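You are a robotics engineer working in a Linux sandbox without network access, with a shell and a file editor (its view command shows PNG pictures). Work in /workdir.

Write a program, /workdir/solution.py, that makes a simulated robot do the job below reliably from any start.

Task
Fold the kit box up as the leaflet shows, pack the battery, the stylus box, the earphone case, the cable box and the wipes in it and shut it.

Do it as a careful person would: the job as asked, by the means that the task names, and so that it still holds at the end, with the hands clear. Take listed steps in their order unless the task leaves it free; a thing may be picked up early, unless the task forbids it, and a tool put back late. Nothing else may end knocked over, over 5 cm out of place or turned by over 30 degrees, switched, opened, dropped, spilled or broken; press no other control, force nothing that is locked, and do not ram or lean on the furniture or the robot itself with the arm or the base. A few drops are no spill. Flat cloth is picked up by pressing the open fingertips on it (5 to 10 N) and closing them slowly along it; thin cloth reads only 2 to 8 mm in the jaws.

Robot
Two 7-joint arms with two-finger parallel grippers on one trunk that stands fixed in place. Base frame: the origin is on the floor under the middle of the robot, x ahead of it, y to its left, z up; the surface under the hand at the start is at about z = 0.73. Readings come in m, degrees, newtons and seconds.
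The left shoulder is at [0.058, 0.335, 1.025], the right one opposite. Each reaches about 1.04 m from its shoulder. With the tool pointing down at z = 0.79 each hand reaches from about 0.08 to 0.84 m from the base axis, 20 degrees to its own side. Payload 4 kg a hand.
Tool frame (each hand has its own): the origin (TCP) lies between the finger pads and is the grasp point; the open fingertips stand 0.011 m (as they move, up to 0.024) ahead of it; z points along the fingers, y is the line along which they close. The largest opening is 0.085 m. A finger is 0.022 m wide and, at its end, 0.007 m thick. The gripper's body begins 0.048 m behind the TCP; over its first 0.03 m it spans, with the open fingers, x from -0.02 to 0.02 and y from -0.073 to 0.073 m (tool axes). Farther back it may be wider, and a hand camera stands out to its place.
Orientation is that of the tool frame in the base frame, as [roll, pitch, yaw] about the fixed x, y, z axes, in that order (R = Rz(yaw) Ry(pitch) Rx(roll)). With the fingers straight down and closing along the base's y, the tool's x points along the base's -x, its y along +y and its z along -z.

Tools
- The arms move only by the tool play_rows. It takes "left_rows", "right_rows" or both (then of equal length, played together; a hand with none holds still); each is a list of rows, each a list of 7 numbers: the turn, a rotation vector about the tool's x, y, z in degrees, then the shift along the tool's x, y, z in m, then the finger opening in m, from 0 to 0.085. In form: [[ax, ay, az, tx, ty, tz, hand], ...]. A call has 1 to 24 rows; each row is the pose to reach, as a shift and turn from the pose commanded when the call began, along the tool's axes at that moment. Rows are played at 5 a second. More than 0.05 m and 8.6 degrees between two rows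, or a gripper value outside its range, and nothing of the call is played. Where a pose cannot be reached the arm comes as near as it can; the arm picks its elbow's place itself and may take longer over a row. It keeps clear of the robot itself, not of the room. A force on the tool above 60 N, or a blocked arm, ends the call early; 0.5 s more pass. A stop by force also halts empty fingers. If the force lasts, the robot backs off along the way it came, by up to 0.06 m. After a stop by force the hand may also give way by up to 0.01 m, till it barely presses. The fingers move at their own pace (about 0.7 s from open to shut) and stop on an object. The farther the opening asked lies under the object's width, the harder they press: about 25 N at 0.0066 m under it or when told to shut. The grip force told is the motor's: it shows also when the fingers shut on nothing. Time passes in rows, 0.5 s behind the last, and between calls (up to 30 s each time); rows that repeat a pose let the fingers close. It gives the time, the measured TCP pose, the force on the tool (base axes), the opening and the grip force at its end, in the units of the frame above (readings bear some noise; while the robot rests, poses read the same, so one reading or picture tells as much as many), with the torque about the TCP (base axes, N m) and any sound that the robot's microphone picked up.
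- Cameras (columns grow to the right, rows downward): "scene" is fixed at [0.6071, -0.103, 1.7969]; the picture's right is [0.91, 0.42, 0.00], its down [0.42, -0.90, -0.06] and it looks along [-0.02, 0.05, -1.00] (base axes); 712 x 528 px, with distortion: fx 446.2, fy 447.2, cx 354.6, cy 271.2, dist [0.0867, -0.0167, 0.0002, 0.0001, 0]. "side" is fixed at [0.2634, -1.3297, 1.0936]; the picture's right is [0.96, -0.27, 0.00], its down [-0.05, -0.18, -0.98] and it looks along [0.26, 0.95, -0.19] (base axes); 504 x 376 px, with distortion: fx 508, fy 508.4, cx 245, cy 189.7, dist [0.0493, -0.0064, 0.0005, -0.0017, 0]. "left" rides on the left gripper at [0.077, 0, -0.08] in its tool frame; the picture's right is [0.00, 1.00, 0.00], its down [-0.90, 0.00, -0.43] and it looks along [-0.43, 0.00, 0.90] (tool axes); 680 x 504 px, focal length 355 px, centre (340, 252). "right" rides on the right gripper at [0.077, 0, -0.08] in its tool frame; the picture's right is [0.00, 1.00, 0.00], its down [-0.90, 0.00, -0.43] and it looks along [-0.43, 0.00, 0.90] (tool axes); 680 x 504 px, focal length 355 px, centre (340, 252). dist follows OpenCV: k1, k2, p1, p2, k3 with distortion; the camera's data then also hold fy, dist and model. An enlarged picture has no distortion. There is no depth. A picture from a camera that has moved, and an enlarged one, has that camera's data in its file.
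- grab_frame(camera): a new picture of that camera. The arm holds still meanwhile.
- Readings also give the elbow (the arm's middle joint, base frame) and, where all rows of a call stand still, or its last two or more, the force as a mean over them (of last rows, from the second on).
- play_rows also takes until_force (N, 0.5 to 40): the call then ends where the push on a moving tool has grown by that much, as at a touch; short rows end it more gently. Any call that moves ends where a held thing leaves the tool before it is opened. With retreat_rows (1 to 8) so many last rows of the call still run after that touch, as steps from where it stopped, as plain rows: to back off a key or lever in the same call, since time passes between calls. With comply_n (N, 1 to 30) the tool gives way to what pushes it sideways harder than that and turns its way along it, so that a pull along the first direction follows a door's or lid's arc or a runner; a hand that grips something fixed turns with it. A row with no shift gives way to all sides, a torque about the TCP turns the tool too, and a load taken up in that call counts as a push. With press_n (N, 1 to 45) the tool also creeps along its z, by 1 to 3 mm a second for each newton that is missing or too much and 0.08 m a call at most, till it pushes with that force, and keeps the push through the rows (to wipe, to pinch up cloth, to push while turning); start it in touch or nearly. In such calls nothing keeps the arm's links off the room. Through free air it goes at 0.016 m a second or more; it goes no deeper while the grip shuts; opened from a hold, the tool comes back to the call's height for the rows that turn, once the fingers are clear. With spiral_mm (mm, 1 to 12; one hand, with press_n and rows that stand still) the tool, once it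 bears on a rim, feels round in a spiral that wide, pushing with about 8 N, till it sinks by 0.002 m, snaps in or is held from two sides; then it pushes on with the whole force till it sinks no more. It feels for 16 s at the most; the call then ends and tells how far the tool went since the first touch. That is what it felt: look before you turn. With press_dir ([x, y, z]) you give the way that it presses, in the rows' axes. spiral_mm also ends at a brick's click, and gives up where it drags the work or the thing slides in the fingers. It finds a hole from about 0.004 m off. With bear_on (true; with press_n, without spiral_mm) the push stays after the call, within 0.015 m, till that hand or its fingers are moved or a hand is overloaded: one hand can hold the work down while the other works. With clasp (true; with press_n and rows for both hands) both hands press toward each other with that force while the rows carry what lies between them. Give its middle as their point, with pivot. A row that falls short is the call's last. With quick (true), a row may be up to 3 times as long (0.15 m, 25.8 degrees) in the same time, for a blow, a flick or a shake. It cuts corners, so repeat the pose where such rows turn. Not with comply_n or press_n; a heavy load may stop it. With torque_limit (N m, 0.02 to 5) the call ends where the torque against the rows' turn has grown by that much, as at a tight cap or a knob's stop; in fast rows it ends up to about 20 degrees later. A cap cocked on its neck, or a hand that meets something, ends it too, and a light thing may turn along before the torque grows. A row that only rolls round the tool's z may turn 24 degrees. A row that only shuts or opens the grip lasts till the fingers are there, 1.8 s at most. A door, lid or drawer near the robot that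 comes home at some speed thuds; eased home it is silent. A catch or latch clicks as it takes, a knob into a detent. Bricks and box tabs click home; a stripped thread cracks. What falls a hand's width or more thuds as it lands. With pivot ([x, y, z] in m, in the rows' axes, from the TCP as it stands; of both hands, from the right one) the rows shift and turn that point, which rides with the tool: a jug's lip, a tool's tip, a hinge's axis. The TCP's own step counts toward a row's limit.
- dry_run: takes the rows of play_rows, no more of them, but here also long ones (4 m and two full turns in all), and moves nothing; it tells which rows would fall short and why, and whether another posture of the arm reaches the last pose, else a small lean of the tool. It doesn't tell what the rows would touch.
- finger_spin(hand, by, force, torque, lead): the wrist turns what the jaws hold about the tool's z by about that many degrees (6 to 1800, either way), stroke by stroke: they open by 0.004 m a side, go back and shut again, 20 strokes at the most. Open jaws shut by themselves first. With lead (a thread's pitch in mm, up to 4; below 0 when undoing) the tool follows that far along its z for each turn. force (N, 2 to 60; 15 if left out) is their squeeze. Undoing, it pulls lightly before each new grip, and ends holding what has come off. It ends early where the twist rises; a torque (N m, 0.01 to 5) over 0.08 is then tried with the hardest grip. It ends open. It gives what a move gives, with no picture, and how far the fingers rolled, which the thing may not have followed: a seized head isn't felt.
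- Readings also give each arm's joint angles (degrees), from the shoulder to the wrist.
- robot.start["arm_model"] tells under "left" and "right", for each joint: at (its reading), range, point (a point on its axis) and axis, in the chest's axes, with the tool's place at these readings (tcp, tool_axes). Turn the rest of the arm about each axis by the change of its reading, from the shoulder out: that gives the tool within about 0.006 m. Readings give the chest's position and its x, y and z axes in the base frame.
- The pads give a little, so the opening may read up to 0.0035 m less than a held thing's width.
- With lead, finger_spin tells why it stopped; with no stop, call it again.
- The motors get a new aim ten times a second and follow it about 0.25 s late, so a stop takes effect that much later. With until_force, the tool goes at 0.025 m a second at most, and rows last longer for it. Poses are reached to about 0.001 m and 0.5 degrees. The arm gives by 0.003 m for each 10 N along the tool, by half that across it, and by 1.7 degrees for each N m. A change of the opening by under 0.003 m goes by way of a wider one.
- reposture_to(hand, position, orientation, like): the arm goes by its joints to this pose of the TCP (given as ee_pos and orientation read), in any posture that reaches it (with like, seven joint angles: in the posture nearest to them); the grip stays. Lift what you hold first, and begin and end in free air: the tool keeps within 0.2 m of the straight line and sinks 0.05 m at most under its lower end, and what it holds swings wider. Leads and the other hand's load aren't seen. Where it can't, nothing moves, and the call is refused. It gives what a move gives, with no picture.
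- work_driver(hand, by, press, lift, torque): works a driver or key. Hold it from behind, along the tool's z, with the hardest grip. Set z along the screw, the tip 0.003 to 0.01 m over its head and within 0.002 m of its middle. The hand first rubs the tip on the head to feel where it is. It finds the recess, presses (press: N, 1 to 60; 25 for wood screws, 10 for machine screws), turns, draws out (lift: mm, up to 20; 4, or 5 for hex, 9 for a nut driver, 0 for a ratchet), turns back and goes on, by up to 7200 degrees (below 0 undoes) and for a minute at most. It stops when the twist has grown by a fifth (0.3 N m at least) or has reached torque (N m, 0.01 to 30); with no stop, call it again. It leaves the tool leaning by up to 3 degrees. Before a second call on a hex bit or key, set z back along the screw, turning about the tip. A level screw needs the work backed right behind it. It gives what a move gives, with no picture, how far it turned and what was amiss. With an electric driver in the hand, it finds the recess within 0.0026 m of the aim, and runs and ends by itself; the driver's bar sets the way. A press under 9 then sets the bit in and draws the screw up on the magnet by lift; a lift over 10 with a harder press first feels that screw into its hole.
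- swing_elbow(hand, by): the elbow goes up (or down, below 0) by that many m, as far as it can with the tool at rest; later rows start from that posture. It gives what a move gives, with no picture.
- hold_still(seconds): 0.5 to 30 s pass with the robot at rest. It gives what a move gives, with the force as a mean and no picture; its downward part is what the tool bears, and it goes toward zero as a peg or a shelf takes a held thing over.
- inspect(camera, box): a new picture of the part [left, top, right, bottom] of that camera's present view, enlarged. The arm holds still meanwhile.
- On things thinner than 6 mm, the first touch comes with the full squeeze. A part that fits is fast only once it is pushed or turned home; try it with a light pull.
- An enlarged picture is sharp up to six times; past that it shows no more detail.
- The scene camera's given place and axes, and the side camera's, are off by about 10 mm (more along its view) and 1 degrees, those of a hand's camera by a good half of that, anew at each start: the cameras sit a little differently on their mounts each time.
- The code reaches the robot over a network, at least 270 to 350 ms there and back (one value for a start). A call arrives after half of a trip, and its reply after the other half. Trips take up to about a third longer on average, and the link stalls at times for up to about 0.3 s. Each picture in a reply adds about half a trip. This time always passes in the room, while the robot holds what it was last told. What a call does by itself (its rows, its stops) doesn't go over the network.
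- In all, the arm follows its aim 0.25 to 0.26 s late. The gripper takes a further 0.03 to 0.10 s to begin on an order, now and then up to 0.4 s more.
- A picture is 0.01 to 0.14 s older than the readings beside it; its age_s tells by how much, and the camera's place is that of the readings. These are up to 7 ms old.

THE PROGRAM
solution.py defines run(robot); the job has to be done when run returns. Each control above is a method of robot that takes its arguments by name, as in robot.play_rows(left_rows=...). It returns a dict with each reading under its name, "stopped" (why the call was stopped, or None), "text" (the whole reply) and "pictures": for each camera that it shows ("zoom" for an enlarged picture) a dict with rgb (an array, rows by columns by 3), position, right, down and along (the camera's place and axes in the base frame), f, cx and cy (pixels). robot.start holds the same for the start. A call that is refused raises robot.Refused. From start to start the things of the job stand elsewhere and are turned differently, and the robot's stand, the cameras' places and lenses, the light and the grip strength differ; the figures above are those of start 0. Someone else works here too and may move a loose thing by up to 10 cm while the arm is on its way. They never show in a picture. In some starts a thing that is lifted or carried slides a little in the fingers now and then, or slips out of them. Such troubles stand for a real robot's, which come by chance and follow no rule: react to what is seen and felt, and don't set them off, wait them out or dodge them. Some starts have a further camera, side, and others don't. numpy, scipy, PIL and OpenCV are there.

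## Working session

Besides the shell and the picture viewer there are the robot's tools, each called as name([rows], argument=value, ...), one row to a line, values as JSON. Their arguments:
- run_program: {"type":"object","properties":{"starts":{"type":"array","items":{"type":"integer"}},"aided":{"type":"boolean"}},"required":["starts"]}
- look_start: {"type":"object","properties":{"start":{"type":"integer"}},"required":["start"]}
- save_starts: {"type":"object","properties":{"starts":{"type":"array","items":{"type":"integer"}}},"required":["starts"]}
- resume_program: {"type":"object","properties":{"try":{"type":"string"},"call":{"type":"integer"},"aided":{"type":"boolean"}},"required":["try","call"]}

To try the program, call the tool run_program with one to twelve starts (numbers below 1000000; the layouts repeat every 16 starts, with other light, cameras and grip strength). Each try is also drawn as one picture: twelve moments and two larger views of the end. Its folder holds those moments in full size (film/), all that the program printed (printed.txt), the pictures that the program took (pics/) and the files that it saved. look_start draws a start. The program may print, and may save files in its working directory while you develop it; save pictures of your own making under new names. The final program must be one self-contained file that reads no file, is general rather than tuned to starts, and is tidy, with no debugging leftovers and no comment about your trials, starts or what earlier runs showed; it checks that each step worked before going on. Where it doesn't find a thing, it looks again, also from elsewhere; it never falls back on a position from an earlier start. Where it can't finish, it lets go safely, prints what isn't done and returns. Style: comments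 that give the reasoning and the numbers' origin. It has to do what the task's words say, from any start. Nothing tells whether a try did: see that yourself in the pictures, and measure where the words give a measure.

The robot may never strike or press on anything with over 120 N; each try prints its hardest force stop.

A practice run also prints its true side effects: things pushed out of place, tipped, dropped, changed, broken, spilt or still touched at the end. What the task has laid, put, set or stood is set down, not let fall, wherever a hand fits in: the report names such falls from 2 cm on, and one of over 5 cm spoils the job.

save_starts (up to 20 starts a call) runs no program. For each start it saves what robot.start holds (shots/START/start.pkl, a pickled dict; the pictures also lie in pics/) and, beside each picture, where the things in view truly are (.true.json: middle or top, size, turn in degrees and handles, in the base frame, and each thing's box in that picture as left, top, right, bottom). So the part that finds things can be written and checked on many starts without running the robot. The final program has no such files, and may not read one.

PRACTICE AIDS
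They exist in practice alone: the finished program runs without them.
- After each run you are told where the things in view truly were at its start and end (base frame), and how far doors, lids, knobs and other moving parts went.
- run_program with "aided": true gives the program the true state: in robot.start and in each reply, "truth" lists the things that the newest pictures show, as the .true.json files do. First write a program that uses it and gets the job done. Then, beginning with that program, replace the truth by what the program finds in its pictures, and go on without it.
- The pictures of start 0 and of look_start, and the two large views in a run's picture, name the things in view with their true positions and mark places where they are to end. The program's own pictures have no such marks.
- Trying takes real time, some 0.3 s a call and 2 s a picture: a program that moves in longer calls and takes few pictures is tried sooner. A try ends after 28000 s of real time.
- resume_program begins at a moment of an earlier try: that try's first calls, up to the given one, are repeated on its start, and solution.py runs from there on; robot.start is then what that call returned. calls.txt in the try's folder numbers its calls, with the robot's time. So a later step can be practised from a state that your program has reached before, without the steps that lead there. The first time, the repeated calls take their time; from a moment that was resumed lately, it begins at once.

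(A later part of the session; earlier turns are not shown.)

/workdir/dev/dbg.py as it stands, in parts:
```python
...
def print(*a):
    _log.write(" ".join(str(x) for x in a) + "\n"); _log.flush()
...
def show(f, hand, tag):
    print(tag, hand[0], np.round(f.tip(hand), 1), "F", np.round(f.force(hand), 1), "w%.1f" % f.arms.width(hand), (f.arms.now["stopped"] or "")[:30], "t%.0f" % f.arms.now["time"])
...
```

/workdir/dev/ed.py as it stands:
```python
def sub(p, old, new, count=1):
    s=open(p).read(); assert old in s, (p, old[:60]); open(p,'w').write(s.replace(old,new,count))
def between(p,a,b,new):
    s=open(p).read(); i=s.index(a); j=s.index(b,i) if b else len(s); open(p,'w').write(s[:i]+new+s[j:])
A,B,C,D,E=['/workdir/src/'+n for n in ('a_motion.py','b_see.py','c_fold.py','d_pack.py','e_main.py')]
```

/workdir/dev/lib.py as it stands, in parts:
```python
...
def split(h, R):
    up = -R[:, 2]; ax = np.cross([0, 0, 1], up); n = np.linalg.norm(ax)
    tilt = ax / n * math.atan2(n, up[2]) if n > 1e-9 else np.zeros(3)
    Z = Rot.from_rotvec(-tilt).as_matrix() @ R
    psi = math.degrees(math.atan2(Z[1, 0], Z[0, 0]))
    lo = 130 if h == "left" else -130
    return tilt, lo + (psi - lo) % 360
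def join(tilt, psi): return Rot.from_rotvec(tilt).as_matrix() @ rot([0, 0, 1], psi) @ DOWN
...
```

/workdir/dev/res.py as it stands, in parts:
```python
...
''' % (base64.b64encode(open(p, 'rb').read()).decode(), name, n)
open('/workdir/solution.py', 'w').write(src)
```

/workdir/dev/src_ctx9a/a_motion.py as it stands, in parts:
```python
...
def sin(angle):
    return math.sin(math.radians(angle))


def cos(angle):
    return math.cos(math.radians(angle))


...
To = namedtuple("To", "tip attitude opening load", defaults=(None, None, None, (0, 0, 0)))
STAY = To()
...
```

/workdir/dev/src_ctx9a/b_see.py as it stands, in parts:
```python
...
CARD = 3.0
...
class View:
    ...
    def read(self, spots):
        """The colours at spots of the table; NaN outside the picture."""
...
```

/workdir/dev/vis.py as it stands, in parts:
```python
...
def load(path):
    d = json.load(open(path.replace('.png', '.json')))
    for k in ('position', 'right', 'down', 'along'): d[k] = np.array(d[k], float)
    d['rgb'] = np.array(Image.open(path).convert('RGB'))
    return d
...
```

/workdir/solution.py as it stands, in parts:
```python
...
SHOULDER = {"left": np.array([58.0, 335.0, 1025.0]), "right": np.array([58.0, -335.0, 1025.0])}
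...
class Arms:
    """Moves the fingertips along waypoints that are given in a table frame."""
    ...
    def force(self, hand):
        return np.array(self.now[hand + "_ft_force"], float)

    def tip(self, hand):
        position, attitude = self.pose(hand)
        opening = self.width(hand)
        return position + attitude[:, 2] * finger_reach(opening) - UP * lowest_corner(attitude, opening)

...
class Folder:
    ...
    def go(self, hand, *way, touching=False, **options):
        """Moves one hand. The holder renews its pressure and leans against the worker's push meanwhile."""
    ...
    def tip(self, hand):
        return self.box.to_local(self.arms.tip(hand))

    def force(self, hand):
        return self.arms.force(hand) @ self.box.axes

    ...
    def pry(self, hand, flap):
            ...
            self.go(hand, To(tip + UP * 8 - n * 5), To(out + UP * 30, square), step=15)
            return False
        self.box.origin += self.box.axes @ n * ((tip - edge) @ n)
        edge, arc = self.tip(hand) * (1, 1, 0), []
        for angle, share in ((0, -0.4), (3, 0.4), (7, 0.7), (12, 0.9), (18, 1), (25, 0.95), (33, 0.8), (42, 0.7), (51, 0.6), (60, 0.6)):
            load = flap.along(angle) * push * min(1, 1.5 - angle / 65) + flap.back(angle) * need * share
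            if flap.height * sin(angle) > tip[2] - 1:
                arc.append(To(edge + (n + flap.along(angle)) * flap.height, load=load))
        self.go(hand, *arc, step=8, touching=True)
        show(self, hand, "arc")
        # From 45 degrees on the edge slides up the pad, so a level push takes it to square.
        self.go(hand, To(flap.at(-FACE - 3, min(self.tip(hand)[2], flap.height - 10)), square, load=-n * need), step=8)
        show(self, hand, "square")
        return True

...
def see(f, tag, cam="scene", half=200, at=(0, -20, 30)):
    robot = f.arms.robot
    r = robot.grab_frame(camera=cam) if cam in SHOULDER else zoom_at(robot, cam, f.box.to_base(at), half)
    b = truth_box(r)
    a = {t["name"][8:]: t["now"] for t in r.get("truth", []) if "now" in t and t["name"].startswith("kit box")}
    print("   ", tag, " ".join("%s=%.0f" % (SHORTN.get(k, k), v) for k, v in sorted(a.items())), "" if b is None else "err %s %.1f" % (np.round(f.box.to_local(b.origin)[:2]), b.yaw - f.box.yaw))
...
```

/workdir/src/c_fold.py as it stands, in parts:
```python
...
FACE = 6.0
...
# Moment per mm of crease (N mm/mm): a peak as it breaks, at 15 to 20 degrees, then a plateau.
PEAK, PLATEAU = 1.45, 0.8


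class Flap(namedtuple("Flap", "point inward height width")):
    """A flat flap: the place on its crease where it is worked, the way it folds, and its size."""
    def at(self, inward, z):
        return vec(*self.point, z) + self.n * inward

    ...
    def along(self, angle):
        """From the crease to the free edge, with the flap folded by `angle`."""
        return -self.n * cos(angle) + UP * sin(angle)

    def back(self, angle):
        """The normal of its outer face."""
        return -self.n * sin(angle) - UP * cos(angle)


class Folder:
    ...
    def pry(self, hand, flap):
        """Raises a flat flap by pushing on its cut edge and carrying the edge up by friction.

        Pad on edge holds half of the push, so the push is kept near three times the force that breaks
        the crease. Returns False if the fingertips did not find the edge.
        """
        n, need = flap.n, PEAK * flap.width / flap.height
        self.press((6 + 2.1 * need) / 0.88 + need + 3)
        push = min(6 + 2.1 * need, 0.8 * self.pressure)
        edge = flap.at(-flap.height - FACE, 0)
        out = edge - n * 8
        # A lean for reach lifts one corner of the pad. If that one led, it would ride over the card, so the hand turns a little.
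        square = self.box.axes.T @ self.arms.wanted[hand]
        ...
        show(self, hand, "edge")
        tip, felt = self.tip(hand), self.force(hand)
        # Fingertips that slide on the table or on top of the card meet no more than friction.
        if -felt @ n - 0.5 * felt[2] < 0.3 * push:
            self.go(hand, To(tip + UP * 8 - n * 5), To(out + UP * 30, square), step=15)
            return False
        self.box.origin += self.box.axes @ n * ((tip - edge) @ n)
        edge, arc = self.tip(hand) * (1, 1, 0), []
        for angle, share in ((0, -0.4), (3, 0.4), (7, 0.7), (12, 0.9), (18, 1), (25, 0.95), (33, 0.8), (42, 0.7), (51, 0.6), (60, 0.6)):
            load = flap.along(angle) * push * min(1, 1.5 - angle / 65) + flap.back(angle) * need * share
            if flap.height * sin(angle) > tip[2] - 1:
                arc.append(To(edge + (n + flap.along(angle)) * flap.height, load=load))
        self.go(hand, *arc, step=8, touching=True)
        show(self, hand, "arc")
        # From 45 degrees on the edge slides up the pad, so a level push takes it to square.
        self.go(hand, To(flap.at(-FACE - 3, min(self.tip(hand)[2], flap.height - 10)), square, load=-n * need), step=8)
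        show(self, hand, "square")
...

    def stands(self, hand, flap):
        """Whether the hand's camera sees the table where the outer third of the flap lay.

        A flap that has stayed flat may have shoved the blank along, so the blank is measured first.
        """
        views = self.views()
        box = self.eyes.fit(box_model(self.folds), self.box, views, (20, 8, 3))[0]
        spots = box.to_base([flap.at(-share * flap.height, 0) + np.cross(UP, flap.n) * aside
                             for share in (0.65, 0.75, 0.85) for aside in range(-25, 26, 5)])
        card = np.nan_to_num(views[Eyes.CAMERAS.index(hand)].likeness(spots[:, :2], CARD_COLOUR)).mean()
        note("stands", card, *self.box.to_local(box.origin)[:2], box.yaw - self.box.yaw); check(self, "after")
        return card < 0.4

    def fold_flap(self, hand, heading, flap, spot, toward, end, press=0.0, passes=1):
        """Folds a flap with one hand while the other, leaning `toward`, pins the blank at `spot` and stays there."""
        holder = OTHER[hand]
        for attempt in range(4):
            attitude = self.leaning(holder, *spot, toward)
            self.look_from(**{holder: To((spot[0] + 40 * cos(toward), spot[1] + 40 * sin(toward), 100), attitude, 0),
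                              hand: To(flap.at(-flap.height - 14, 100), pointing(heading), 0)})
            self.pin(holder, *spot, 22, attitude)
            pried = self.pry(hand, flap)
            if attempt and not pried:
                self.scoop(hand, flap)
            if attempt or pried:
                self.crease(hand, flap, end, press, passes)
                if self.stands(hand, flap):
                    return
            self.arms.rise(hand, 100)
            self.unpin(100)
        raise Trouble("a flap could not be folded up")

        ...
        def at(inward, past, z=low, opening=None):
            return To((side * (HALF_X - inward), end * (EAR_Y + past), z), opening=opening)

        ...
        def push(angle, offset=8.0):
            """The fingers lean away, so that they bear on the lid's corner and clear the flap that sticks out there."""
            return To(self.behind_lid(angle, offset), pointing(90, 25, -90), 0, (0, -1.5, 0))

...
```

```bash
cd /workdir && cat > dev/t22.py <<'E'
import glob,re,sys,pickle
for run in sys.argv[1:]:
  for d in sorted(glob.glob(f'runs/{run}_start*')):
    L=open(d+'/log.txt').read()
    if 'crease the lid' not in L: continue
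    s=L.split('crease the lid')[1].split('==')[0]
    try: st=pickle.load(open(glob.glob(d+'/stage_raise_the_back*')[0],'rb')); b=st['box']
    except Exception: b=(0,0,0)
    out=[]
    for l in s.splitlines():
        m=re.match(r'(edge|arc) r \[(.*?)\] F \[(.*?)\]',l)
        if m:
            p=[float(x) for x in m[2].split()]; f=[float(x) for x in m[3].split()]
            if p[0]<-100: out.append('%s %.0f/%.0f F %.0f/%.0f'%(m[1],p[0],p[2],f[0],f[2]))
    print(d[5:], int(d.split('start')[1])%16, '%.0f %.0f'%b[:2], ' | '.join(out))
E
python3 dev/t22.py 043 052; ls runs | cut -c1-3 | uniq -c | tail -22 | tr '\n' ' '
```

```text
043_start208 0 525 -150 edge -152/0 F -14/1 | arc -142/28 F -12/7
043_start209 1 521 -219 edge -153/0 F -12/0 | arc -141/28 F -11/7
043_start210 2 0 0 
043_start211 3 448 -169 edge -154/-0 F -15/1 | arc -134/26 F 0/0 | edge -160/3 F -15/3 | arc -137/27 F -7/4
043_start214 6 480 8 edge -152/4 F -17/-0 | arc -143/27 F -14/9
043_start217 9 525 -56 edge -153/0 F -16/3 | arc -142/28 F -12/7
043_start218 10 478 -78 edge -153/1 F -15/0 | arc -141/28 F -14/8
043_start219 11 461 -16 edge -153/1 F -17/0 | arc -143/26 F -14/8
043_start220 12 581 -194 edge -153/0 F -12/4 | arc -139/28 F -8/4
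043_start221 13 531 -158 edge -152/0 F -14/0 | arc -143/26 F -10/4
043_start222 14 589 -102 edge -154/-0 F -15/2 | arc -142/27 F -12/7
043_start223 15 484 -59 edge -154/1 F -13/0 | arc -143/26 F -12/7
052_start224 0 523 -154 edge -153/-0 F -14/3 | arc -140/28 F -11/8
052_start225 1 525 -219 edge -153/-0 F -15/2 | arc -142/27 F -12/8
052_start226 2 453 -110 edge -154/-0 F -14/8 | arc -132/27 F 1/0
052_start227 3 459 -169 edge -154/2 F -14/0 | arc -133/27 F -0/0 | edge -160/3 F -13/4 | arc -138/26 F -7/4
052_start228 4 456 -74 edge -154/1 F -16/0 | arc -143/26 F -12/6
052_start229 5 480 -135 edge -154/1 F -14/-0 | arc -143/27 F -11/6
052_start231 7 457 -75 edge -153/2 F -16/0 | arc -143/27 F -13/7
052_start232 8 480 -23 edge -153/0 F -15/0 | arc -143/27 F -13/6
052_start233 9 530 -58 edge -154/-0 F -15/1 | arc -142/27 F -13/7
052_start236 12 597 -193 edge -153/-0 F -15/5 | arc -143/27 F -10/3
052_start237 13 533 -157 edge -154/0 F -15/-0 | arc -142/27 F -13/7
052_start239 15 483 -55 edge -152/3 F -18/0 | arc -143/27 F -13/8
      1 030       1 031      12 032       1 033      12 034       1 037       8 038       1 039       1 040       1 041      12 042      12 043       1 044       1 045       1 046       1 047       1 048       1 049       1 050       1 051      12 052       1 053 
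```

```bash
cd /workdir && cat > dev/stepper.py <<'E'

_playS = Arms._play
STEP = [None]
def _playT(self, poses, options):
    if not STEP[0]: return _playS(self, poses, options)
    f = STEP[0]
    for k in range(len(next(iter(poses.values())))):
        ok = _playS(self, {h: w[k:k + 1] for h, w in poses.items()}, options)
        print("   row", k, *["%s %s F %s" % (h[0], np.round(f.tip(h), 1), np.round(f.force(h), 1)) for h in SHOULDER])
        if not ok: return False
    return True
Arms._play = _playT
E
python3 dev/res.py runs/053_start236 crease 1; python3 - <<'E'
s=open('/workdir/solution.py').read()
s=s.replace('''        self.go(hand, *arc, step=8, touching=True)
''','''        STEP[0] = self; self.go(hand, *arc, step=8, touching=True); STEP[0] = None
        see(self, "arc", cam="right"); see(self, "arc", at=(0,-200,0))
''')
s+=open('/workdir/dev/stepper.py').read()
open('/workdir/solution.py','w').write(s)
E
```

```text
runs/053_start236/stage_crease_the_lids_flaps.pkl time 241.7 call ['112', '241.7', 's', 'play_rows']
```

resume_program(try="053_start236", call=112, aided=true)

```text
start 236: the program ran to its end; ended at 365 s after 94 calls; force stops 0; side effects: none; picture: runs/054_start236/film.png
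truly, at the start (base frame, m): kit box middle [0.6, -0.242, 0.731], turned -177.0 degrees; battery middle [0.477, -0.01, 0.739], turned -114.0 degrees; kit box inside top [0.6, -0.243, 0.733], turned -177.0 degrees; stylus box middle [0.503, 0.081, 0.738], turned 108.0 degrees; earphone case middle [0.752, -0.057, 0.739], turned -101.0 degrees; cable box middle [0.63, 0.084, 0.739], turned 135.0 degrees; wipes middle [0.746, 0.072, 0.738], turned 4.0 degrees; grey castor wheel middle [0.483, 0.158, 0.739], turned -90.0 degrees; grey castor wheel middle [0.483, 0.242, 0.739], turned -90.0 degrees; kit box right side middle [0.461, -0.249, 0.731], turned to 0.0 degrees (shut 90.0, open 0.0); castor stem middle [0.483, 0.315, 0.758], turned -90.0 degrees; kit box right front ear middle [0.456, -0.147, 0.731], turned to -0.0 degrees (shut 90.0, open 0.0); kit box right back ear middle [0.467, -0.348, 0.731], turned to 0.0 degrees (shut 90.0, open 0.0); kit box front wall middle [0.595, -0.142, 0.731], turned to -0.0 degrees (shut 90.0, open 0.0); castor body middle [0.624, 0.218, 0.757], turned -90.0 degrees; brake disc middle [0.467, 0.358, 0.752], turned -90.0 degrees
truly, at the end (base frame, m): kit box middle [0.579, -0.198, 0.732], turned -179.0 degrees; battery middle [0.477, -0.01, 0.739], turned -114.0 degrees; kit box inside top [0.579, -0.199, 0.733], turned -179.0 degrees; stylus box middle [0.503, 0.081, 0.738], turned 108.0 degrees; earphone case middle [0.752, -0.057, 0.739], turned -101.0 degrees; cable box middle [0.63, 0.084, 0.739], turned 135.0 degrees; wipes middle [0.746, 0.072, 0.738], turned 4.0 degrees; kit box lid flap middle [0.581, -0.472, 0.747], turned to 56.5 degrees (shut 90.0, open 0.0); kit box lid middle [0.58, -0.391, 0.732], turned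 to 0.0 degrees (shut 90.0, open 0.0); kit box back wall middle [0.58, -0.297, 0.732], turned to -0.0 degrees (shut 90.0, open 0.0); kit box right lid wing middle [0.47, -0.395, 0.749], turned to 95.6 degrees (shut 90.0, open 0.0); kit box right back ear middle [0.488, -0.267, 0.754], turned to 101.0 degrees (shut 90.0, open 0.0); kit box left lid wing middle [0.691, -0.393, 0.749], turned to 95.5 degrees (shut 90.0, open 0.0); kit box left back ear middle [0.671, -0.27, 0.754], turned to 91.1 degrees (shut 90.0, open 0.0); kit box right side middle [0.462, -0.199, 0.754], turned to 89.5 degrees (shut 90.0, open 0.0); kit box left side middle [0.695, -0.197, 0.754], turned to 89.5 degrees (shut 90.0, open 0.0)
truly, parts that move: kit box right side turns from 90 (shut) to 0 (open) degrees: 0 at the start, 0 to 89.7 on the way, 89.5 at the end; kit box right front ear turns from 90 (shut) to 0 (open) degrees: -0 at the start, -0 to 92.6 on the way, 89.6 at the end; kit box right back ear turns from 90 (shut) to 0 (open) degrees: 0 at the start, 0 to 101.2 on the way, 101 at the end; kit box front wall turns from 90 (shut) to 0 (open) degrees: -0 at the start, -0 to 90.6 on the way, 89.4 at the end; kit box back wall turns from 90 (shut) to 0 (open) degrees: 0.4 at the start, -0.2 to 0.4 on the way, -0 at the end; kit box inner wall turns from 90 (shut) to 0 (open) degrees: 23.9 at the start, 23.9 to 129.1 on the way, 87.5 at the end; kit box left back ear turns from 90 (shut) to 0 (open) degrees: 91.3 at the start, 91.1 to 91.3 on the way, 91.1 at the end; kit box wall top turns from 90 (shut) to 0 (open) degrees: 4 at the start, 4 to 93.9 on the way, 91.6 at the end
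```

```bash
cd /workdir && cat runs/054_start236/log.txt | head -80
```

```text
== crease the lid's flaps t242
  # measure 152.77 0.00 3.21 -0.38 0.05
     measured err [-0.5  0.3] -0.0 at [ 582. -200.] 0.0
pin l [ -46.5 -182.2    2.5] F [ 0.3 -2.9 13.5] w0.0  t251
half r [ 153.1 -198.6   -0.2] F [16.2  1.1  7.1] w0.0  t255
edge r [ 153.  -198.6   -0.2] F [16.2 -0.5  7.8] w0.0  t256
   row 0 l [ -44.8 -182.1    2.3] F [-8.2 -0.8 22.4] r [ 154.2 -198.7   -0.2] F [16.5  0.1  2.5]
   row 1 l [ -45.1 -182.2    2.3] F [-8.   0.5 22.2] r [ 153.8 -199.4    1.5] F [14.7 -0.3 -0.9]
   row 2 l [ -45.2 -182.2    2.3] F [-9.1  0.3 21.3] r [ 153.4 -199.3    4.4] F [16.   0.5 -0.6]
   row 3 l [ -45.4 -182.4    2.2] F [-9.2 -0.5 20.9] r [ 152.8 -199.6    7.2] F [13.8 -0.1 -1.1]
   row 4 l [ -45.5 -182.4    2.2] F [-9.2  0.9 22.8] r [ 151.8 -199.8    9.8] F [16.9 -1.1 -0.6]
   row 5 l [ -45.9 -182.4    2.2] F [-9.3 -0.5 22.4] r [ 150.2 -199.7   12.5] F [17.8 -0.1  0.6]
   row 6 l [ -45.8 -182.4    2.2] F [-9.5 -0.3 21.6] r [ 147.8 -199.8   17.4] F [16.6 -0.8  2.8]
   row 7 l [ -45.8 -182.4    2.2] F [-10.    0.2  23.8] r [ 145.1 -199.9   22. ] F [14.3 -0.3  5.4]
   row 8 l [ -45.9 -182.4    2.2] F [-8.6  0.9 22.6] r [ 141.4 -200.    26.5] F [11.9 -0.5  5.9]
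   row 9 l [ -45.8 -182.1    2.4] F [-3.9 -0.6 22.2] r [ 138.2 -199.7   29.5] F [ 9.7 -0.2  5.5]
    arc BW=-0 LBE=91 LW=54 LS=90 LID=0 TF=0 RBE=101 RW=0 RS=90 err [ 3. -0.] -0.0
    arc BW=-0 LBE=91 LW=54 LS=90 LID=0 TF=0 RBE=101 RW=0 RS=90 err [ 3. -0.] -0.0
arc r [ 139.5 -199.9   29.5] F [ 9.7 -0.2  5.5] w0.0  t266
square r [ 123.8 -200.1   36.1] F [ 5.7  0.7 11.3] w0.0  t269
crease r [  95.3 -198.9    5.2] F [ 3.3 -0.  10.8] w0.0  t272
  # stands 0.00 2.71 -1.26 -0.44
     after err [ 2.7 -0.3] -0.0 at [ 578. -200.] 0.0
    wing BW=-0 LBE=91 LW=96 LS=90 LID=0 TF=0 RBE=101 RW=0 RS=90 err [ 3. -0.] -0.3
  # measure 274.24 0.00 2.75 -0.95 -0.49
     measured err [-0.7  0.1] 0.4 at [ 581. -200.] -0.4
pin l [  46.6 -180.7    2.3] F [ 1.5  0.3 14.8] w0.0  t293
half r [-154.1 -199.7   -0.2] F [-12.6  -1.7  11.6] w0.0  t298
edge r [-153.1 -200.6   -0.1] F [-13.3   0.3   3.9] w0.0  t299
   row 0 l [  45.5 -180.4    2.2] F [ 7.1 -1.  17.7] r [-153.7 -201.1    0.8] F [-14.    0.3   1. ]
   row 1 l [  46.  -180.2    2.2] F [ 7.  -1.9 17.2] r [-152.8 -201.7    3.2] F [-13.5   0.2  -0.4]
   row 2 l [  46.3 -180.     2.1] F [ 8.8 -1.9 17.7] r [-152.2 -201.7    6.5] F [-13.6  -1.8  -1.7]
   row 3 l [  46.4 -180.     2.1] F [ 8.9 -0.9 17.3] r [-151.6 -201.5    8.6] F [-13.3  -0.9  -1.2]
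   row 4 l [  46.3 -179.9    2.1] F [ 7.6 -0.  16.5] r [-150.2 -201.6   13. ] F [-13.4  -2.4  -0.4]
   row 5 l [  46.2 -179.9    2.1] F [ 8.8 -1.7 16.9] r [-149.1 -201.4   16.2] F [-10.9  -1.    0.8]
   row 6 l [  46.2 -179.9    2.1] F [ 9.  -1.2 16.9] r [-147.8 -201.6   18.7] F [-11.1  -2.6   1.2]
   row 7 l [  46.2 -180.     2.1] F [ 6.3 -1.1 18.4] r [-145.4 -201.3   22.3] F [-10.2  -1.5   2.8]
   row 8 l [  46.2 -180.     2.1] F [ 6.2 -1.2 18.4] r [-142.2 -201.1   26.1] F [-9.4 -0.8  2.6]
   row 9 l [  46.2 -180.     2.1] F [ 4.6 -0.1 18.2] r [-138.  -201.1   29.7] F [-7.7 -1.7  4.3]
    arc BW=-0 LBE=91 LW=96 LS=90 LID=0 TF=0 RBE=101 RW=53 RS=90 err [-4. -0.] 0.7
    arc BW=-0 LBE=91 LW=96 LS=90 LID=0 TF=0 RBE=101 RW=54 RS=90 err [-4. -0.] 0.7
arc r [-139.6 -201.8   29.7] F [-7.7 -1.7  4.3] w0.0  t309
square r [-116.9 -201.8   36.2] F [-3.6 -2.8 17.4] w0.0  t312
crease r [ -95.1 -199.7    5.1] F [-0.9 -2.4 15.8] w0.0  t314
  # stands 0.00 -3.20 -1.22 0.68
     after err [-3.8  0. ] 0.4 at [ 585. -199.] -0.4
    wing BW=-0 LBE=91 LW=96 LS=90 LID=0 TF=0 RBE=101 RW=96 RS=90 err [-4.  0.] 0.7
  # measure 161.79 0.00 -2.79 -0.59 0.58
     measured err [-0.9  0.5] -0.1 at [ 581. -200.] 0.1
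pin l [ -11.5 -171.8    2.3] F [-5.8  3.2 14.4] w0.0  t337
half r [   1.  -306.6   -0.3] F [  0.8 -12.2   8.9] w0.0  t341
edge r [   0.8 -306.1   -0.1] F [  0.4 -15.    7.1] w0.0  t343
   row 0 l [ -11.5 -173.7    2.1] F [-2.  10.1 22.6] r [   0.8 -307.8   -0.1] F [ -2.  -16.7   4.6]
   row 1 l [ -11.5 -173.6    2.1] F [-1.9 11.  23. ] r [   1.1 -306.7    3. ] F [ -0.7 -17.8  -0.5]
   row 2 l [ -11.4 -173.5    2.1] F [-2.8 10.4 22.6] r [   1.2 -306.4    4.9] F [ -0.3 -15.7  -1.3]
   row 3 l [ -11.2 -173.3    2. ] F [-2.1 12.  22.1] r [   1.8 -305.4    8.7] F [  0.6 -18.1  -1.1]
   row 4 l [ -11.2 -173.3    2. ] F [-2.5 11.1 23.6] r [   2.  -303.8   12.6] F [  0.1 -17.4   0. ]
   row 5 l [ -11.1 -173.7    2. ] F [-1.8 11.1 23.3] r [   1.8 -302.    16.7] F [  1.2 -16.8   3.3]
   row 6 l [ -11.1 -173.7    2. ] F [-2.6 11.  22.2] r [   1.8 -299.6   20.7] F [  2.9 -16.4   5.4]
   row 7 l [ -11.1 -173.7    2. ] F [-2.2 11.3 22.9] r [   1.8 -296.8   24.5] F [  3.8 -14.2   4.9]
   row 8 l [ -11.1 -173.7    2.1] F [-1.5  7.6 20.3] r [   1.8 -292.7   28.2] F [  2.8 -12.8   8.4]
   row 9 l [ -11.1 -173.8    2.1] F [ 1.   6.3 21.8] r [   1.  -286.8   32.7] F [ 3.7 -8.3  5.7]
    arc BW=-0 LBE=91 LW=96 LS=90 LID=0 TF=62 RBE=101 RW=96 RS=90 err [-0. -0.] 0.6
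    arc BW=-0 LBE=91 LW=96 LS=90 LID=0 TF=62 RBE=101 RW=96 RS=90 err [-0. -0.] 0.6
arc r [   0.5 -286.7   32.7] F [ 3.7 -8.3  5.7] w0.0  t353
square r [   0.3 -272.5   36.4] F [-5.8 -6.1 15.5] w0.0  t355
crease r [   0.5 -258.    34.6] F [-6.7  1.5 19.4] w0.0  t357
  # stands 0.00 -0.18 -1.10 0.54
     after err [-0.4 -0.5] 0.4 at [ 580. -197.] 0.1
    flap BW=-0 LBE=91 LW=96 LS=90 LID=0 TF=56 RBE=101 RW=96 RS=90 err [-0. -1.] 0.6
The box is folded, packed and shut.
```

```bash
cd /workdir && diff dev/src_ctx9a/c_fold.py src/c_fold.py
```

```text
64a65,67
>     def views(self):
>         return [self.eyes.close_up(self.box.to_base((0, -60, 0))[:2], 300), self.eyes.view("left"), self.eyes.view("right")]
> 
71,72c74
<         views = [self.eyes.close_up(self.box.to_base((0, -60, 0))[:2], 300), self.eyes.view("left"), self.eyes.view("right")]
<         model, before = box_model(self.folds), self.box
---
>         views, model, before = self.views(), box_model(self.folds), self.box
182,183c184,186
<         tip = self.tip(hand)
<         self.go(hand, To(tip - n * 8), To((*(out - n * 5)[:2], tip[2]), square), step=15)
---
>         # From 45 degrees on the edge slides up the pad, so a level push takes it to square.
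>         self.go(hand, To(flap.at(-FACE - 3, min(self.tip(hand)[2], flap.height - 10)), square, load=-n * need), step=8)
>         show(self, hand, "square")
185a189,196
>     def scoop(self, hand, flap):
>         """Pushes a flap to square that an earlier attempt has left half raised."""
>         way = [To(flap.at(-flap.height - 19, 25)), To(flap.at(-flap.height - 19, 2))]
>         for angle in (25, 45, 65, 88):
>             tip = flap.at(-flap.height * cos(angle) - 10, 2.5 + 0.75 * flap.height * (sin(angle) - sin(25)))
>             way.append(To(tip, load=flap.back(angle) * PLATEAU * flap.width / flap.height * (angle > 25)))
>         self.go(hand, *way, step=14)
> 
187c198
<         """Pushes a raised flap over to `end`; it springs back to about 0.55 of that, more with each pass."""
---
>         """Pushes an upright flap over to `end`; it springs back to about 0.55 of that, more with each pass."""
195,198d205
<         way = [To(flap.at(-flap.height - 19, 25)), To(flap.at(-flap.height - 19, 2))]
<         for angle in (25, 45, 65, 88):
<             tip = flap.at(-flap.height * cos(angle) - 10, 2.5 + 0.75 * flap.height * (sin(angle) - sin(25)))
<             way.append(To(tip, load=flap.back(angle) * force * 0.6 * (angle > 25)))
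201c208
<         self.go(hand, *way, *over, step=14)
---
>         self.go(hand, *over, step=14)
207,211c214,223
<         """Whether the hand's camera sees the table where the outer third of the flap lay."""
<         spots = self.box.to_base([flap.at(-share * flap.height, 0) + np.cross(UP, flap.n) * aside
<                                   for share in (0.65, 0.75, 0.85) for aside in range(-25, 26, 5)])
<         card = np.nan_to_num(self.eyes.view(hand).likeness(spots[:, :2], CARD_COLOUR)).mean()
<         note("stands", card)
---
>         """Whether the hand's camera sees the table where the outer third of the flap lay.
> 
>         A flap that has stayed flat may have shoved the blank along, so the blank is measured first.
>         """
>         views = self.views()
>         box = self.eyes.fit(box_model(self.folds), self.box, views, (20, 8, 3))[0]
>         spots = box.to_base([flap.at(-share * flap.height, 0) + np.cross(UP, flap.n) * aside
>                              for share in (0.65, 0.75, 0.85) for aside in range(-25, 26, 5)])
>         card = np.nan_to_num(views[Eyes.CAMERAS.index(hand)].likeness(spots[:, :2], CARD_COLOUR)).mean()
>         note("stands", card, *self.box.to_local(box.origin)[:2], box.yaw - self.box.yaw); check(self, "after")
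222,223c234,237
<             # A flap that an earlier attempt left half raised offers no edge, but can be pushed over.
<             if self.pry(hand, flap) or attempt:
---
>             pried = self.pry(hand, flap)
>             if attempt and not pried:
>                 self.scoop(hand, flap)
>             if attempt or pried:
509c523
<         views = [self.eyes.close_up(self.box.origin[:2], 300), self.eyes.view("left"), self.eyes.view("right")]
---
>         views = self.views()
```

```bash
cd /workdir && python3 - <<'E'
import sys; sys.path.insert(0,'dev')
from ed import *
between(C,'        for angle, share in ((0, -0.4)','    def stands','''        for angle, share in ((0, -0.4), (3, 0.4), (7, 0.7), (12, 0.9), (18, 1), (25, 0.95), (33, 0.8), (42, 0.7), (54, 0.6), (66, 0.6), (78, 0.6)):
            # The edge sinks up to 2 mm into the pad, which would cost a third of the push.
            radius = flap.height - min(2, angle / 15)
            if flap.height * sin(angle) > tip[2] - 1:
                arc.append(To(edge + n * flap.height + flap.along(angle) * radius, load=flap.along(angle) * push + flap.back(angle) * need * share))
        self.go(hand, *arc, step=8, touching=True)
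        show(self, hand, "arc"); see(self, "arc")
        tip = self.tip(hand)
        self.go(hand, To(tip - n * 8), To((*(out - n * 5)[:2], tip[2]), square), step=15)
        return True

    def crease(self, hand, flap, end, press, passes):
        """Pushes a raised flap over to `end`; it springs back to about 0.55 of that, more with each pass."""
        radius = flap.height - 14
        force = PLATEAU * flap.width / radius

        def on(angle, load):
            corner = flap.at(0, CARD / 2) + flap.along(angle) * radius + flap.back(angle) * CARD / 2
            return To(corner - flap.n * FACE, load=flap.back(angle) * load)

        way = [To(flap.at(-flap.height - 19, 25)), To(flap.at(-flap.height - 19, 2))]
        for angle in (25, 45, 65, 88):
            tip = flap.at(-flap.height * cos(angle) - 10, 2.5 + 0.75 * flap.height * (sin(angle) - sin(25)))
            way.append(To(tip, load=flap.back(angle) * force * 0.6 * (angle > 25)))
        over = [on(angle, force) for angle in np.linspace(105, end, 2 + int(end - 105) // 16)]
        over += [on(end, force + press)] + [STAY] * 3
        self.go(hand, *way, *over, step=14)
        show(self, hand, "crease")
        again = ([on(min(end - 15, 140), 1), on(105, 0)] + over[1:]) * (passes - 1)
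        self.go(hand, *again, on(min(end - 15, 140), 1), on(100, 0), To(flap.at(-28, radius + 6)), To(flap.at(-28, 70)), step=16)

''')
between(C,'            pried = self.pry(hand, flap)','                self.crease(hand, flap, end','''            # A flap that an earlier attempt left half raised offers no edge, but can be pushed over.
            if self.pry(hand, flap) or attempt:
''')
sub(C,"# The edge sinks up to 2 mm into the pad, which would cost a third of the push.","# The fingertips' true arc is up to 2 mm tighter than the flap is high, which would cost a third of the push.")
E
python3 dev/res.py runs/053_start236 crease 1
```

```text
runs/053_start236/stage_crease_the_lids_flaps.pkl time 241.7 call ['112', '241.7', 's', 'play_rows']
```

resume_program(try="053_start236", call=112, aided=true)

```text
start 236: the program ran to its end; ended at 348 s after 64 calls; force stops 0; side effects: none; picture: runs/055_start236/film.png
truly, at the start (base frame, m): kit box middle [0.6, -0.242, 0.731], turned -177.0 degrees; battery middle [0.477, -0.01, 0.739], turned -114.0 degrees; kit box inside top [0.6, -0.243, 0.733], turned -177.0 degrees; stylus box middle [0.503, 0.081, 0.738], turned 108.0 degrees; earphone case middle [0.752, -0.057, 0.739], turned -101.0 degrees; cable box middle [0.63, 0.084, 0.739], turned 135.0 degrees; wipes middle [0.746, 0.072, 0.738], turned 4.0 degrees; grey castor wheel middle [0.483, 0.158, 0.739], turned -90.0 degrees; grey castor wheel middle [0.483, 0.242, 0.739], turned -90.0 degrees; kit box right side middle [0.461, -0.249, 0.731], turned to 0.0 degrees (shut 90.0, open 0.0); castor stem middle [0.483, 0.315, 0.758], turned -90.0 degrees; kit box right front ear middle [0.456, -0.147, 0.731], turned to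 -0.0 degrees (shut 90.0, open 0.0); kit box right back ear middle [0.467, -0.348, 0.731], turned to 0.0 degrees (shut 90.0, open 0.0); kit box front wall middle [0.595, -0.142, 0.731], turned to -0.0 degrees (shut 90.0, open 0.0); castor body middle [0.624, 0.218, 0.757], turned -90.0 degrees; brake disc middle [0.467, 0.358, 0.752], turned -90.0 degrees
truly, at the end (base frame, m): kit box middle [0.588, -0.196, 0.732], turned -178.0 degrees; battery middle [0.477, -0.01, 0.739], turned -114.0 degrees; kit box inside top [0.588, -0.197, 0.733], turned -178.0 degrees; stylus box middle [0.503, 0.081, 0.738], turned 108.0 degrees; earphone case middle [0.752, -0.057, 0.739], turned -101.0 degrees; cable box middle [0.63, 0.084, 0.739], turned 135.0 degrees; wipes middle [0.746, 0.072, 0.738], turned 4.0 degrees; kit box lid flap middle [0.598, -0.469, 0.748], turned to 61.3 degrees (shut 90.0, open 0.0); kit box lid middle [0.595, -0.389, 0.732], turned to 0.0 degrees (shut 90.0, open 0.0); kit box back wall middle [0.591, -0.295, 0.732], turned to -0.0 degrees (shut 90.0, open 0.0); kit box right lid wing middle [0.483, -0.396, 0.749], turned to 88.3 degrees (shut 90.0, open 0.0); kit box right back ear middle [0.499, -0.267, 0.754], turned to 101.0 degrees (shut 90.0, open 0.0); kit box left lid wing middle [0.706, -0.387, 0.749], turned to 95.4 degrees (shut 90.0, open 0.0); kit box left back ear middle [0.682, -0.265, 0.754], turned to 91.1 degrees (shut 90.0, open 0.0); kit box right side middle [0.471, -0.2, 0.754], turned to 89.6 degrees (shut 90.0, open 0.0); kit box left side middle [0.704, -0.191, 0.754], turned to 89.6 degrees (shut 90.0, open 0.0)
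truly, parts that move: kit box right side turns from 90 (shut) to 0 (open) degrees: 0 at the start, 0 to 89.7 on the way, 89.6 at the end; kit box right front ear turns from 90 (shut) to 0 (open) degrees: -0 at the start, -0 to 89.6 on the way, 89.6 at the end; kit box right back ear turns from 90 (shut) to 0 (open) degrees: 0 at the start, 0 to 101.1 on the way, 101 at the end; kit box front wall turns from 90 (shut) to 0 (open) degrees: -0 at the start, -0 to 89.4 on the way, 89.4 at the end; kit box wall top turns from 90 (shut) to 0 (open) degrees: 91.8 at the start, 91.6 to 91.8 on the way, 91.6 at the end; kit box inner wall turns from 90 (shut) to 0 (open) degrees: 87.3 at the start, 87.3 to 87.5 on the way, 87.5 at the end; kit box lid flap turns from 90 (shut) to 0 (open) degrees: 0.1 at the start, 0.1 to 116.4 on the way, 61.3 at the end; kit box lid turns from 90 (shut) to 0 (open) degrees: -0.1 at the start, -0.1 to 0.1 on the way, 0 at the end
```

```bash
cd /workdir && cat runs/055_start236/log.txt | grep -v measure
```

```text
== crease the lid's flaps t242
pin l [ -46.8 -183.     2.4] F [-0.5 -2.2 13.6] w0.0  t250
half r [ 153.6 -198.7   -0.1] F [17.6 -1.3  5.5] w0.0  t254
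edge r [ 153.5 -198.7   -0.1] F [15.2  1.9  8.3] w0.0  t256
arc r [ 130.1 -199.6   33.9] F [11.1  0.7 16.6] w0.0  t259
    arc BW=-0 LBE=91 LW=71 LS=90 LID=0 TF=0 RBE=101 RW=0 RS=90 err [ 3. -1.] -0.4
crease r [  95.9 -199.7    4.9] F [ 2.4  1.  11.1] w0.0  t266
  # stands 0.00 3.19 -1.58 -0.49
     after err [ 2.6 -0.8] -0.1 at [ 577. -199.] 0.1
    wing BW=-0 LBE=91 LW=96 LS=90 LID=0 TF=0 RBE=101 RW=0 RS=90 err [ 3. -1.] -0.4
pin l [  45.  -181.4    2.3] F [ 1.9 -1.2 12.3] w0.0  t288
half r [-154.5 -199.4   -0.2] F [-11.6   0.3   8.5] w0.0  t292
edge r [-153.9 -199.2   -0.1] F [-14.6  -1.5   4.9] w0.0  t293
arc r [-140.6 -201.7   25.2] F [-17.8  -0.8  12.9] w0.0  t296
    arc BW=-0 LBE=91 LW=96 LS=90 LID=0 TF=0 RBE=101 RW=47 RS=90 err [-2. -0.] 0.8
crease r [-102.5 -203.4    5.3] F [-0.5 -1.8 15.6] w0.0  t302
  # stands 0.00 -2.15 -2.95 2.83
     after err [-2.9 -2.8] 1.5 at [ 592. -195.] -0.5
    wing BW=-0 LBE=91 LW=96 LS=90 LID=0 TF=0 RBE=101 RW=88 RS=90 err [-3. -3.] 2.6
pin l [ -10.6 -173.2    2.4] F [-0.9 -0.2 13.4] w0.0  t324
half r [  -1.  -307.6   -0.4] F [  0.5 -12.1   8.9] w0.0  t329
edge r [  -1.  -307.3   -0.4] F [ -1.7 -16.   10.6] w0.0  t330
arc r [  -0.8 -277.    35.6] F [-1.2 -7.8 14.7] w0.0  t333
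    arc BW=-0 LBE=91 LW=96 LS=90 LID=0 TF=82 RBE=101 RW=88 RS=90 err [-0. -2.] -0.1
crease r [   0.8 -264.    24.7] F [-0.4 -4.7  0.4] w0.0  t340
  # stands 0.00 -0.23 -1.37 0.22
     after err [-0.3 -1.6] -0.1 at [ 588. -194.] 2.2
    flap BW=-0 LBE=91 LW=95 LS=90 LID=0 TF=61 RBE=101 RW=88 RS=90 err [-0. -2.] -0.1
The box is folded, packed and shut.
```

```bash
cd /workdir && python3 - <<'E'
import sys; sys.path.insert(0,'dev')
from ed import *
between(C,'        edge, arc = self.tip(hand) * (1, 1, 0), []','        tip = self.tip(hand)\n        self.go(hand, To(tip - n * 8)','''        # Too little push lets the edge slip and too much shoves the blank, so each part of the arc starts from what is felt.
        for angles in ((0, 3, 7, 12, 18), (26, 36), (46, 56), (66, 76)):
            tip = self.tip(hand)
            reached = math.degrees(math.asin(np.clip(tip[2] / flap.height, 0, 1)))
            arc = [To(tip + flap.height * (flap.along(angle) - flap.along(reached)),
                      load=flap.along(angle) * push * min(1, 1.25 - angle / 150)
                      + flap.back(angle) * need * np.interp(angle, (0, 3, 7, 18, 33, 51), (-0.4, 0.4, 0.7, 1, 0.85, 0.7)))
                   for angle in angles if angle > reached - 2]
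            self.go(hand, *arc, STAY, step=8, touching=True)
            show(self, hand, "arc")
        see(self, "arc")
''')
E
python3 dev/res.py runs/053_start236 crease 1
```

```text
runs/053_start236/stage_crease_the_lids_flaps.pkl time 241.7 call ['112', '241.7', 's', 'play_rows']
```

resume_program(try="053_start236", call=112, aided=true)

```text
start 236: the program ran to its end; ended at 394 s after 96 calls; force stops 0; side effects: none; picture: runs/056_start236/film.png
truly, at the start (base frame, m): kit box middle [0.6, -0.242, 0.731], turned -177.0 degrees; battery middle [0.477, -0.01, 0.739], turned -114.0 degrees; kit box inside top [0.6, -0.243, 0.733], turned -177.0 degrees; stylus box middle [0.503, 0.081, 0.738], turned 108.0 degrees; earphone case middle [0.752, -0.057, 0.739], turned -101.0 degrees; cable box middle [0.63, 0.084, 0.739], turned 135.0 degrees; wipes middle [0.746, 0.072, 0.738], turned 4.0 degrees; grey castor wheel middle [0.483, 0.158, 0.739], turned -90.0 degrees; grey castor wheel middle [0.483, 0.242, 0.739], turned -90.0 degrees; kit box right side middle [0.461, -0.249, 0.731], turned to 0.0 degrees (shut 90.0, open 0.0); castor stem middle [0.483, 0.315, 0.758], turned -90.0 degrees; kit box right front ear middle [0.456, -0.147, 0.731], turned to -0.0 degrees (shut 90.0, open 0.0); kit box right back ear middle [0.467, -0.348, 0.731], turned to 0.0 degrees (shut 90.0, open 0.0); kit box front wall middle [0.595, -0.142, 0.731], turned to -0.0 degrees (shut 90.0, open 0.0); castor body middle [0.624, 0.218, 0.757], turned -90.0 degrees; brake disc middle [0.467, 0.358, 0.752], turned -90.0 degrees
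truly, at the end (base frame, m): kit box middle [0.581, -0.197, 0.732], turned 180.0 degrees; battery middle [0.477, -0.01, 0.739], turned -114.0 degrees; kit box inside top [0.581, -0.198, 0.733], turned 180.0 degrees; stylus box middle [0.503, 0.081, 0.738], turned 108.0 degrees; earphone case middle [0.752, -0.057, 0.739], turned -101.0 degrees; cable box middle [0.63, 0.084, 0.739], turned 135.0 degrees; wipes middle [0.746, 0.072, 0.738], turned 4.0 degrees; kit box lid flap middle [0.581, -0.469, 0.748], turned to 63.3 degrees (shut 90.0, open 0.0); kit box lid middle [0.581, -0.39, 0.732], turned to 0.0 degrees (shut 90.0, open 0.0); kit box back wall middle [0.581, -0.296, 0.732], turned to -0.0 degrees (shut 90.0, open 0.0); kit box right lid wing middle [0.471, -0.393, 0.749], turned to 95.6 degrees (shut 90.0, open 0.0); kit box right back ear middle [0.49, -0.265, 0.754], turned to 101.0 degrees (shut 90.0, open 0.0); kit box left lid wing middle [0.692, -0.393, 0.749], turned to 95.2 degrees (shut 90.0, open 0.0); kit box left back ear middle [0.673, -0.269, 0.754], turned to 91.0 degrees (shut 90.0, open 0.0); kit box right side middle [0.465, -0.196, 0.754], turned to 89.5 degrees (shut 90.0, open 0.0); kit box left side middle [0.698, -0.197, 0.754], turned to 89.5 degrees (shut 90.0, open 0.0)
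truly, parts that move: kit box right side turns from 90 (shut) to 0 (open) degrees: 0 at the start, 0 to 89.7 on the way, 89.5 at the end; kit box right front ear turns from 90 (shut) to 0 (open) degrees: -0 at the start, -0 to 89.6 on the way, 89.6 at the end; kit box right back ear turns from 90 (shut) to 0 (open) degrees: 0 at the start, 0 to 101.1 on the way, 101 at the end; kit box front wall turns from 90 (shut) to 0 (open) degrees: -0 at the start, -0 to 89.4 on the way, 89.4 at the end; kit box wall top turns from 90 (shut) to 0 (open) degrees: 91.8 at the start, 91.5 to 91.8 on the way, 91.5 at the end; kit box inner wall turns from 90 (shut) to 0 (open) degrees: 87.3 at the start, 87.3 to 87.6 on the way, 87.6 at the end; kit box lid flap turns from 90 (shut) to 0 (open) degrees: 0.1 at the start, 0 to 119.8 on the way, 63.3 at the end; kit box lid turns from 90 (shut) to 0 (open) degrees: -0.1 at the start, -0.1 to 0.1 on the way, 0 at the end
```

```bash
cd /workdir && cat runs/056_start236/log.txt | grep -v measure
```

```text
== crease the lid's flaps t242
pin l [ -46.7 -182.6    2.4] F [-0.6 -2.1 13.5] w0.0  t250
half r [ 153.4 -198.6   -0.1] F [16.8 -1.4  5.8] w0.0  t255
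edge r [ 153.4 -198.6   -0.1] F [16.3  1.5  8.3] w0.0  t256
arc r [ 152.9 -199.5    9.5] F [16.4  0.1 -0.9] w0.0  t258
arc r [ 148.2 -199.9   19. ] F [17.4 -0.7  4.6] w0.0  t259
arc r [ 138.9 -200.3   29.3] F [11.9 -0.5  8.7] w0.0  t261
arc r [ 127.9 -200.    35.2] F [ 7.4  1.7 12.3] w0.0  t262
    arc BW=-0 LBE=91 LW=75 LS=90 LID=0 TF=0 RBE=101 RW=0 RS=90 err [ 3. -1.] -0.4
crease r [  94.9 -199.3    5.3] F [ 4.3 -1.3  8.7] w0.0  t270
  # stands 0.00 3.48 -1.53 -0.65
     after err [ 3.  -0.7] -0.1 at [ 577. -199.] 0.1
    wing BW=-0 LBE=91 LW=95 LS=90 LID=0 TF=0 RBE=101 RW=0 RS=90 err [ 3. -1.] -0.4
pin l [  44.6 -182.     2.4] F [-0.6 -0.9 14.9] w0.0  t291
half r [-153.9 -200.9   -0.3] F [-11.5   0.7   8.3] w0.0  t296
edge r [-153.2 -200.6   -0.1] F [-14.2  -0.1   5.5] w0.0  t297
arc r [-152.3 -201.6   12.4] F [-12.2  -1.4   0. ] w0.0  t299
arc r [-136.6 -199.5   20.6] F [0.5 1.2 0.5] w0.0  t300
arc r [-122.3 -198.    26.5] F [ 0.9  0.5 -0.3] w0.0  t302
arc r [-103.7 -197.6   30.5] F [ 0.5 -0.1  0.1] w0.0  t304
    arc BW=-0 LBE=91 LW=95 LS=90 LID=0 TF=0 RBE=101 RW=4 RS=90 err [-1. -0.] 0.4
crease r [ -97.7 -201.     2.5] F [-0.4 -0.7 13.5] w0.0  t310
  # stands 0.97 -0.72 -0.44 0.17
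     after err [-1.7 -0.2] 0.7 at [ 583. -200.] -0.7
pin l [  43.5 -181.1    2.4] F [-0.9 -1.3 14.6] w0.0  t327
half r [-153.7 -199.8   -0.1] F [-11.2   0.7   9.7] w0.0  t331
edge r [-153.4 -200.    -0.1] F [-14.7  -0.7   6. ] w0.0  t332
arc r [-151.  -200.5   13.3] F [-12.6  -0.6  -0.5] w0.0  t334
arc r [-146.7 -200.7   20. ] F [-12.1   0.1   3.6] w0.0  t336
arc r [-138.3 -200.5   27.5] F [-12.6  -2.3   9.1] w0.0  t337
arc r [-124.1 -200.6   33.2] F [-5.5  2.5  8.7] w0.0  t339
    arc BW=-0 LBE=91 LW=95 LS=90 LID=0 TF=0 RBE=101 RW=83 RS=90 err [-2. -1.] 0.5
crease r [ -95.7 -200.7    5. ] F [-1.6 -2.6 15.7] w0.0  t345
  # stands 0.00 -1.95 -0.86 0.39
     after err [-2.3  0.4] 0.5 at [ 586. -198.] -0.5
    wing BW=-0 LBE=91 LW=95 LS=90 LID=0 TF=0 RBE=101 RW=96 RS=90 err [-2.  0.] 0.5
pin l [ -11.8 -174.5    2.3] F [-0.4 -2.3 12.4] w0.0  t368
half r [   0.4 -307.6   -0.2] F [ -1.3 -12.6   9.3] w0.0  t372
edge r [   0.5 -306.9   -0.1] F [  1.3 -15.3   7.2] w0.0  t373
arc r [   0.8 -304.7   12.8] F [ -0.3 -15.9  -0.4] w0.0  t375
arc r [   0.7 -298.1   23. ] F [  0.9 -16.9   7.6] w0.0  t376
arc r [   0.7 -287.    32.2] F [ -0.7 -10.8  10.9] w0.0  t378
arc r [   0.6 -276.1   36.1] F [-1.3 -5.9 13.2] w0.0  t379
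    arc BW=-0 LBE=91 LW=95 LS=90 LID=0 TF=83 RBE=101 RW=96 RS=90 err [-1. -2.] 0.2
crease r [   0.6 -262.8   23.5] F [ 0.8 -4.4 -0.6] w0.0  t385
  # stands 0.00 -1.00 -1.25 0.37
     after err [-1.5 -1.8] 0.2 at [ 584. -195.] -0.2
    flap BW=-0 LBE=91 LW=95 LS=90 LID=0 TF=63 RBE=101 RW=96 RS=90 err [-1. -2.] 0.2
The box is folded, packed and shut.
```

```bash
cd /workdir && python3 - <<'E'
import sys; sys.path.insert(0,'dev')
from ed import *
between(C,'        # Too little push lets the edge slip','    def crease(','''        # Too little push lets the edge slip and too much shoves the blank, so each part of the arc starts from what is felt.
        raised = 0
        for angles in ((0, 3, 7), (12, 18), (26, 36), (46, 56), (66, 76)):
            start = math.degrees(math.asin(np.clip(tip[2] / flap.height, 0, 1)))
            crease = self.tip(hand) - flap.height * flap.along(start)
            arc = [To(crease + flap.height * flap.along(angle), load=flap.along(angle) * push * min(1, 1.25 - angle / 150)
                      + flap.back(angle) * need * np.interp(angle, *RESISTANCE)) for angle in angles if angle > start - 2]
            self.go(hand, *arc, STAY, step=8, touching=True)
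            show(self, hand, "arc")
            tip = self.tip(hand)
            if self.force(hand) @ flap.along(angles[-1]) < 0.25 * push:
                break
            raised = angles[-1]
        see(self, "arc")
        self.go(hand, To(tip - n * 8), To((*(out - n * 5)[:2], tip[2]), square), step=15)
        return raised

''')
sub(C,"Returns False if the fingertips did not find the edge.","Returns the angle up to which the fingertips felt the edge.")
sub(C,'''square), step=15)
            return False''','''square), step=15)
            return 0''')
sub(C,'''            if self.pry(hand, flap) or attempt:
''','''            if raised > 50 or attempt and not raised:
''')
sub(C,'''            # A flap that an earlier attempt left half''','''            raised = self.pry(hand, flap)
            # A flap that an earlier attempt left half''')
sub(C,'''PEAK, PLATEAU = 1.45, 0.8
''','''PEAK, PLATEAU = 1.45, 0.8
# Angles of a rising flap, and the share of that peak which the fingertips bear there; at first they rest on the table.
RESISTANCE = (0, 3, 7, 18, 33, 51), (-0.4, 0.4, 0.7, 1, 0.85, 0.7)
''')
E
python3 dev/res.py runs/053_start236 crease 1
```

```text
runs/053_start236/stage_crease_the_lids_flaps.pkl time 241.7 call ['112', '241.7', 's', 'play_rows']
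```

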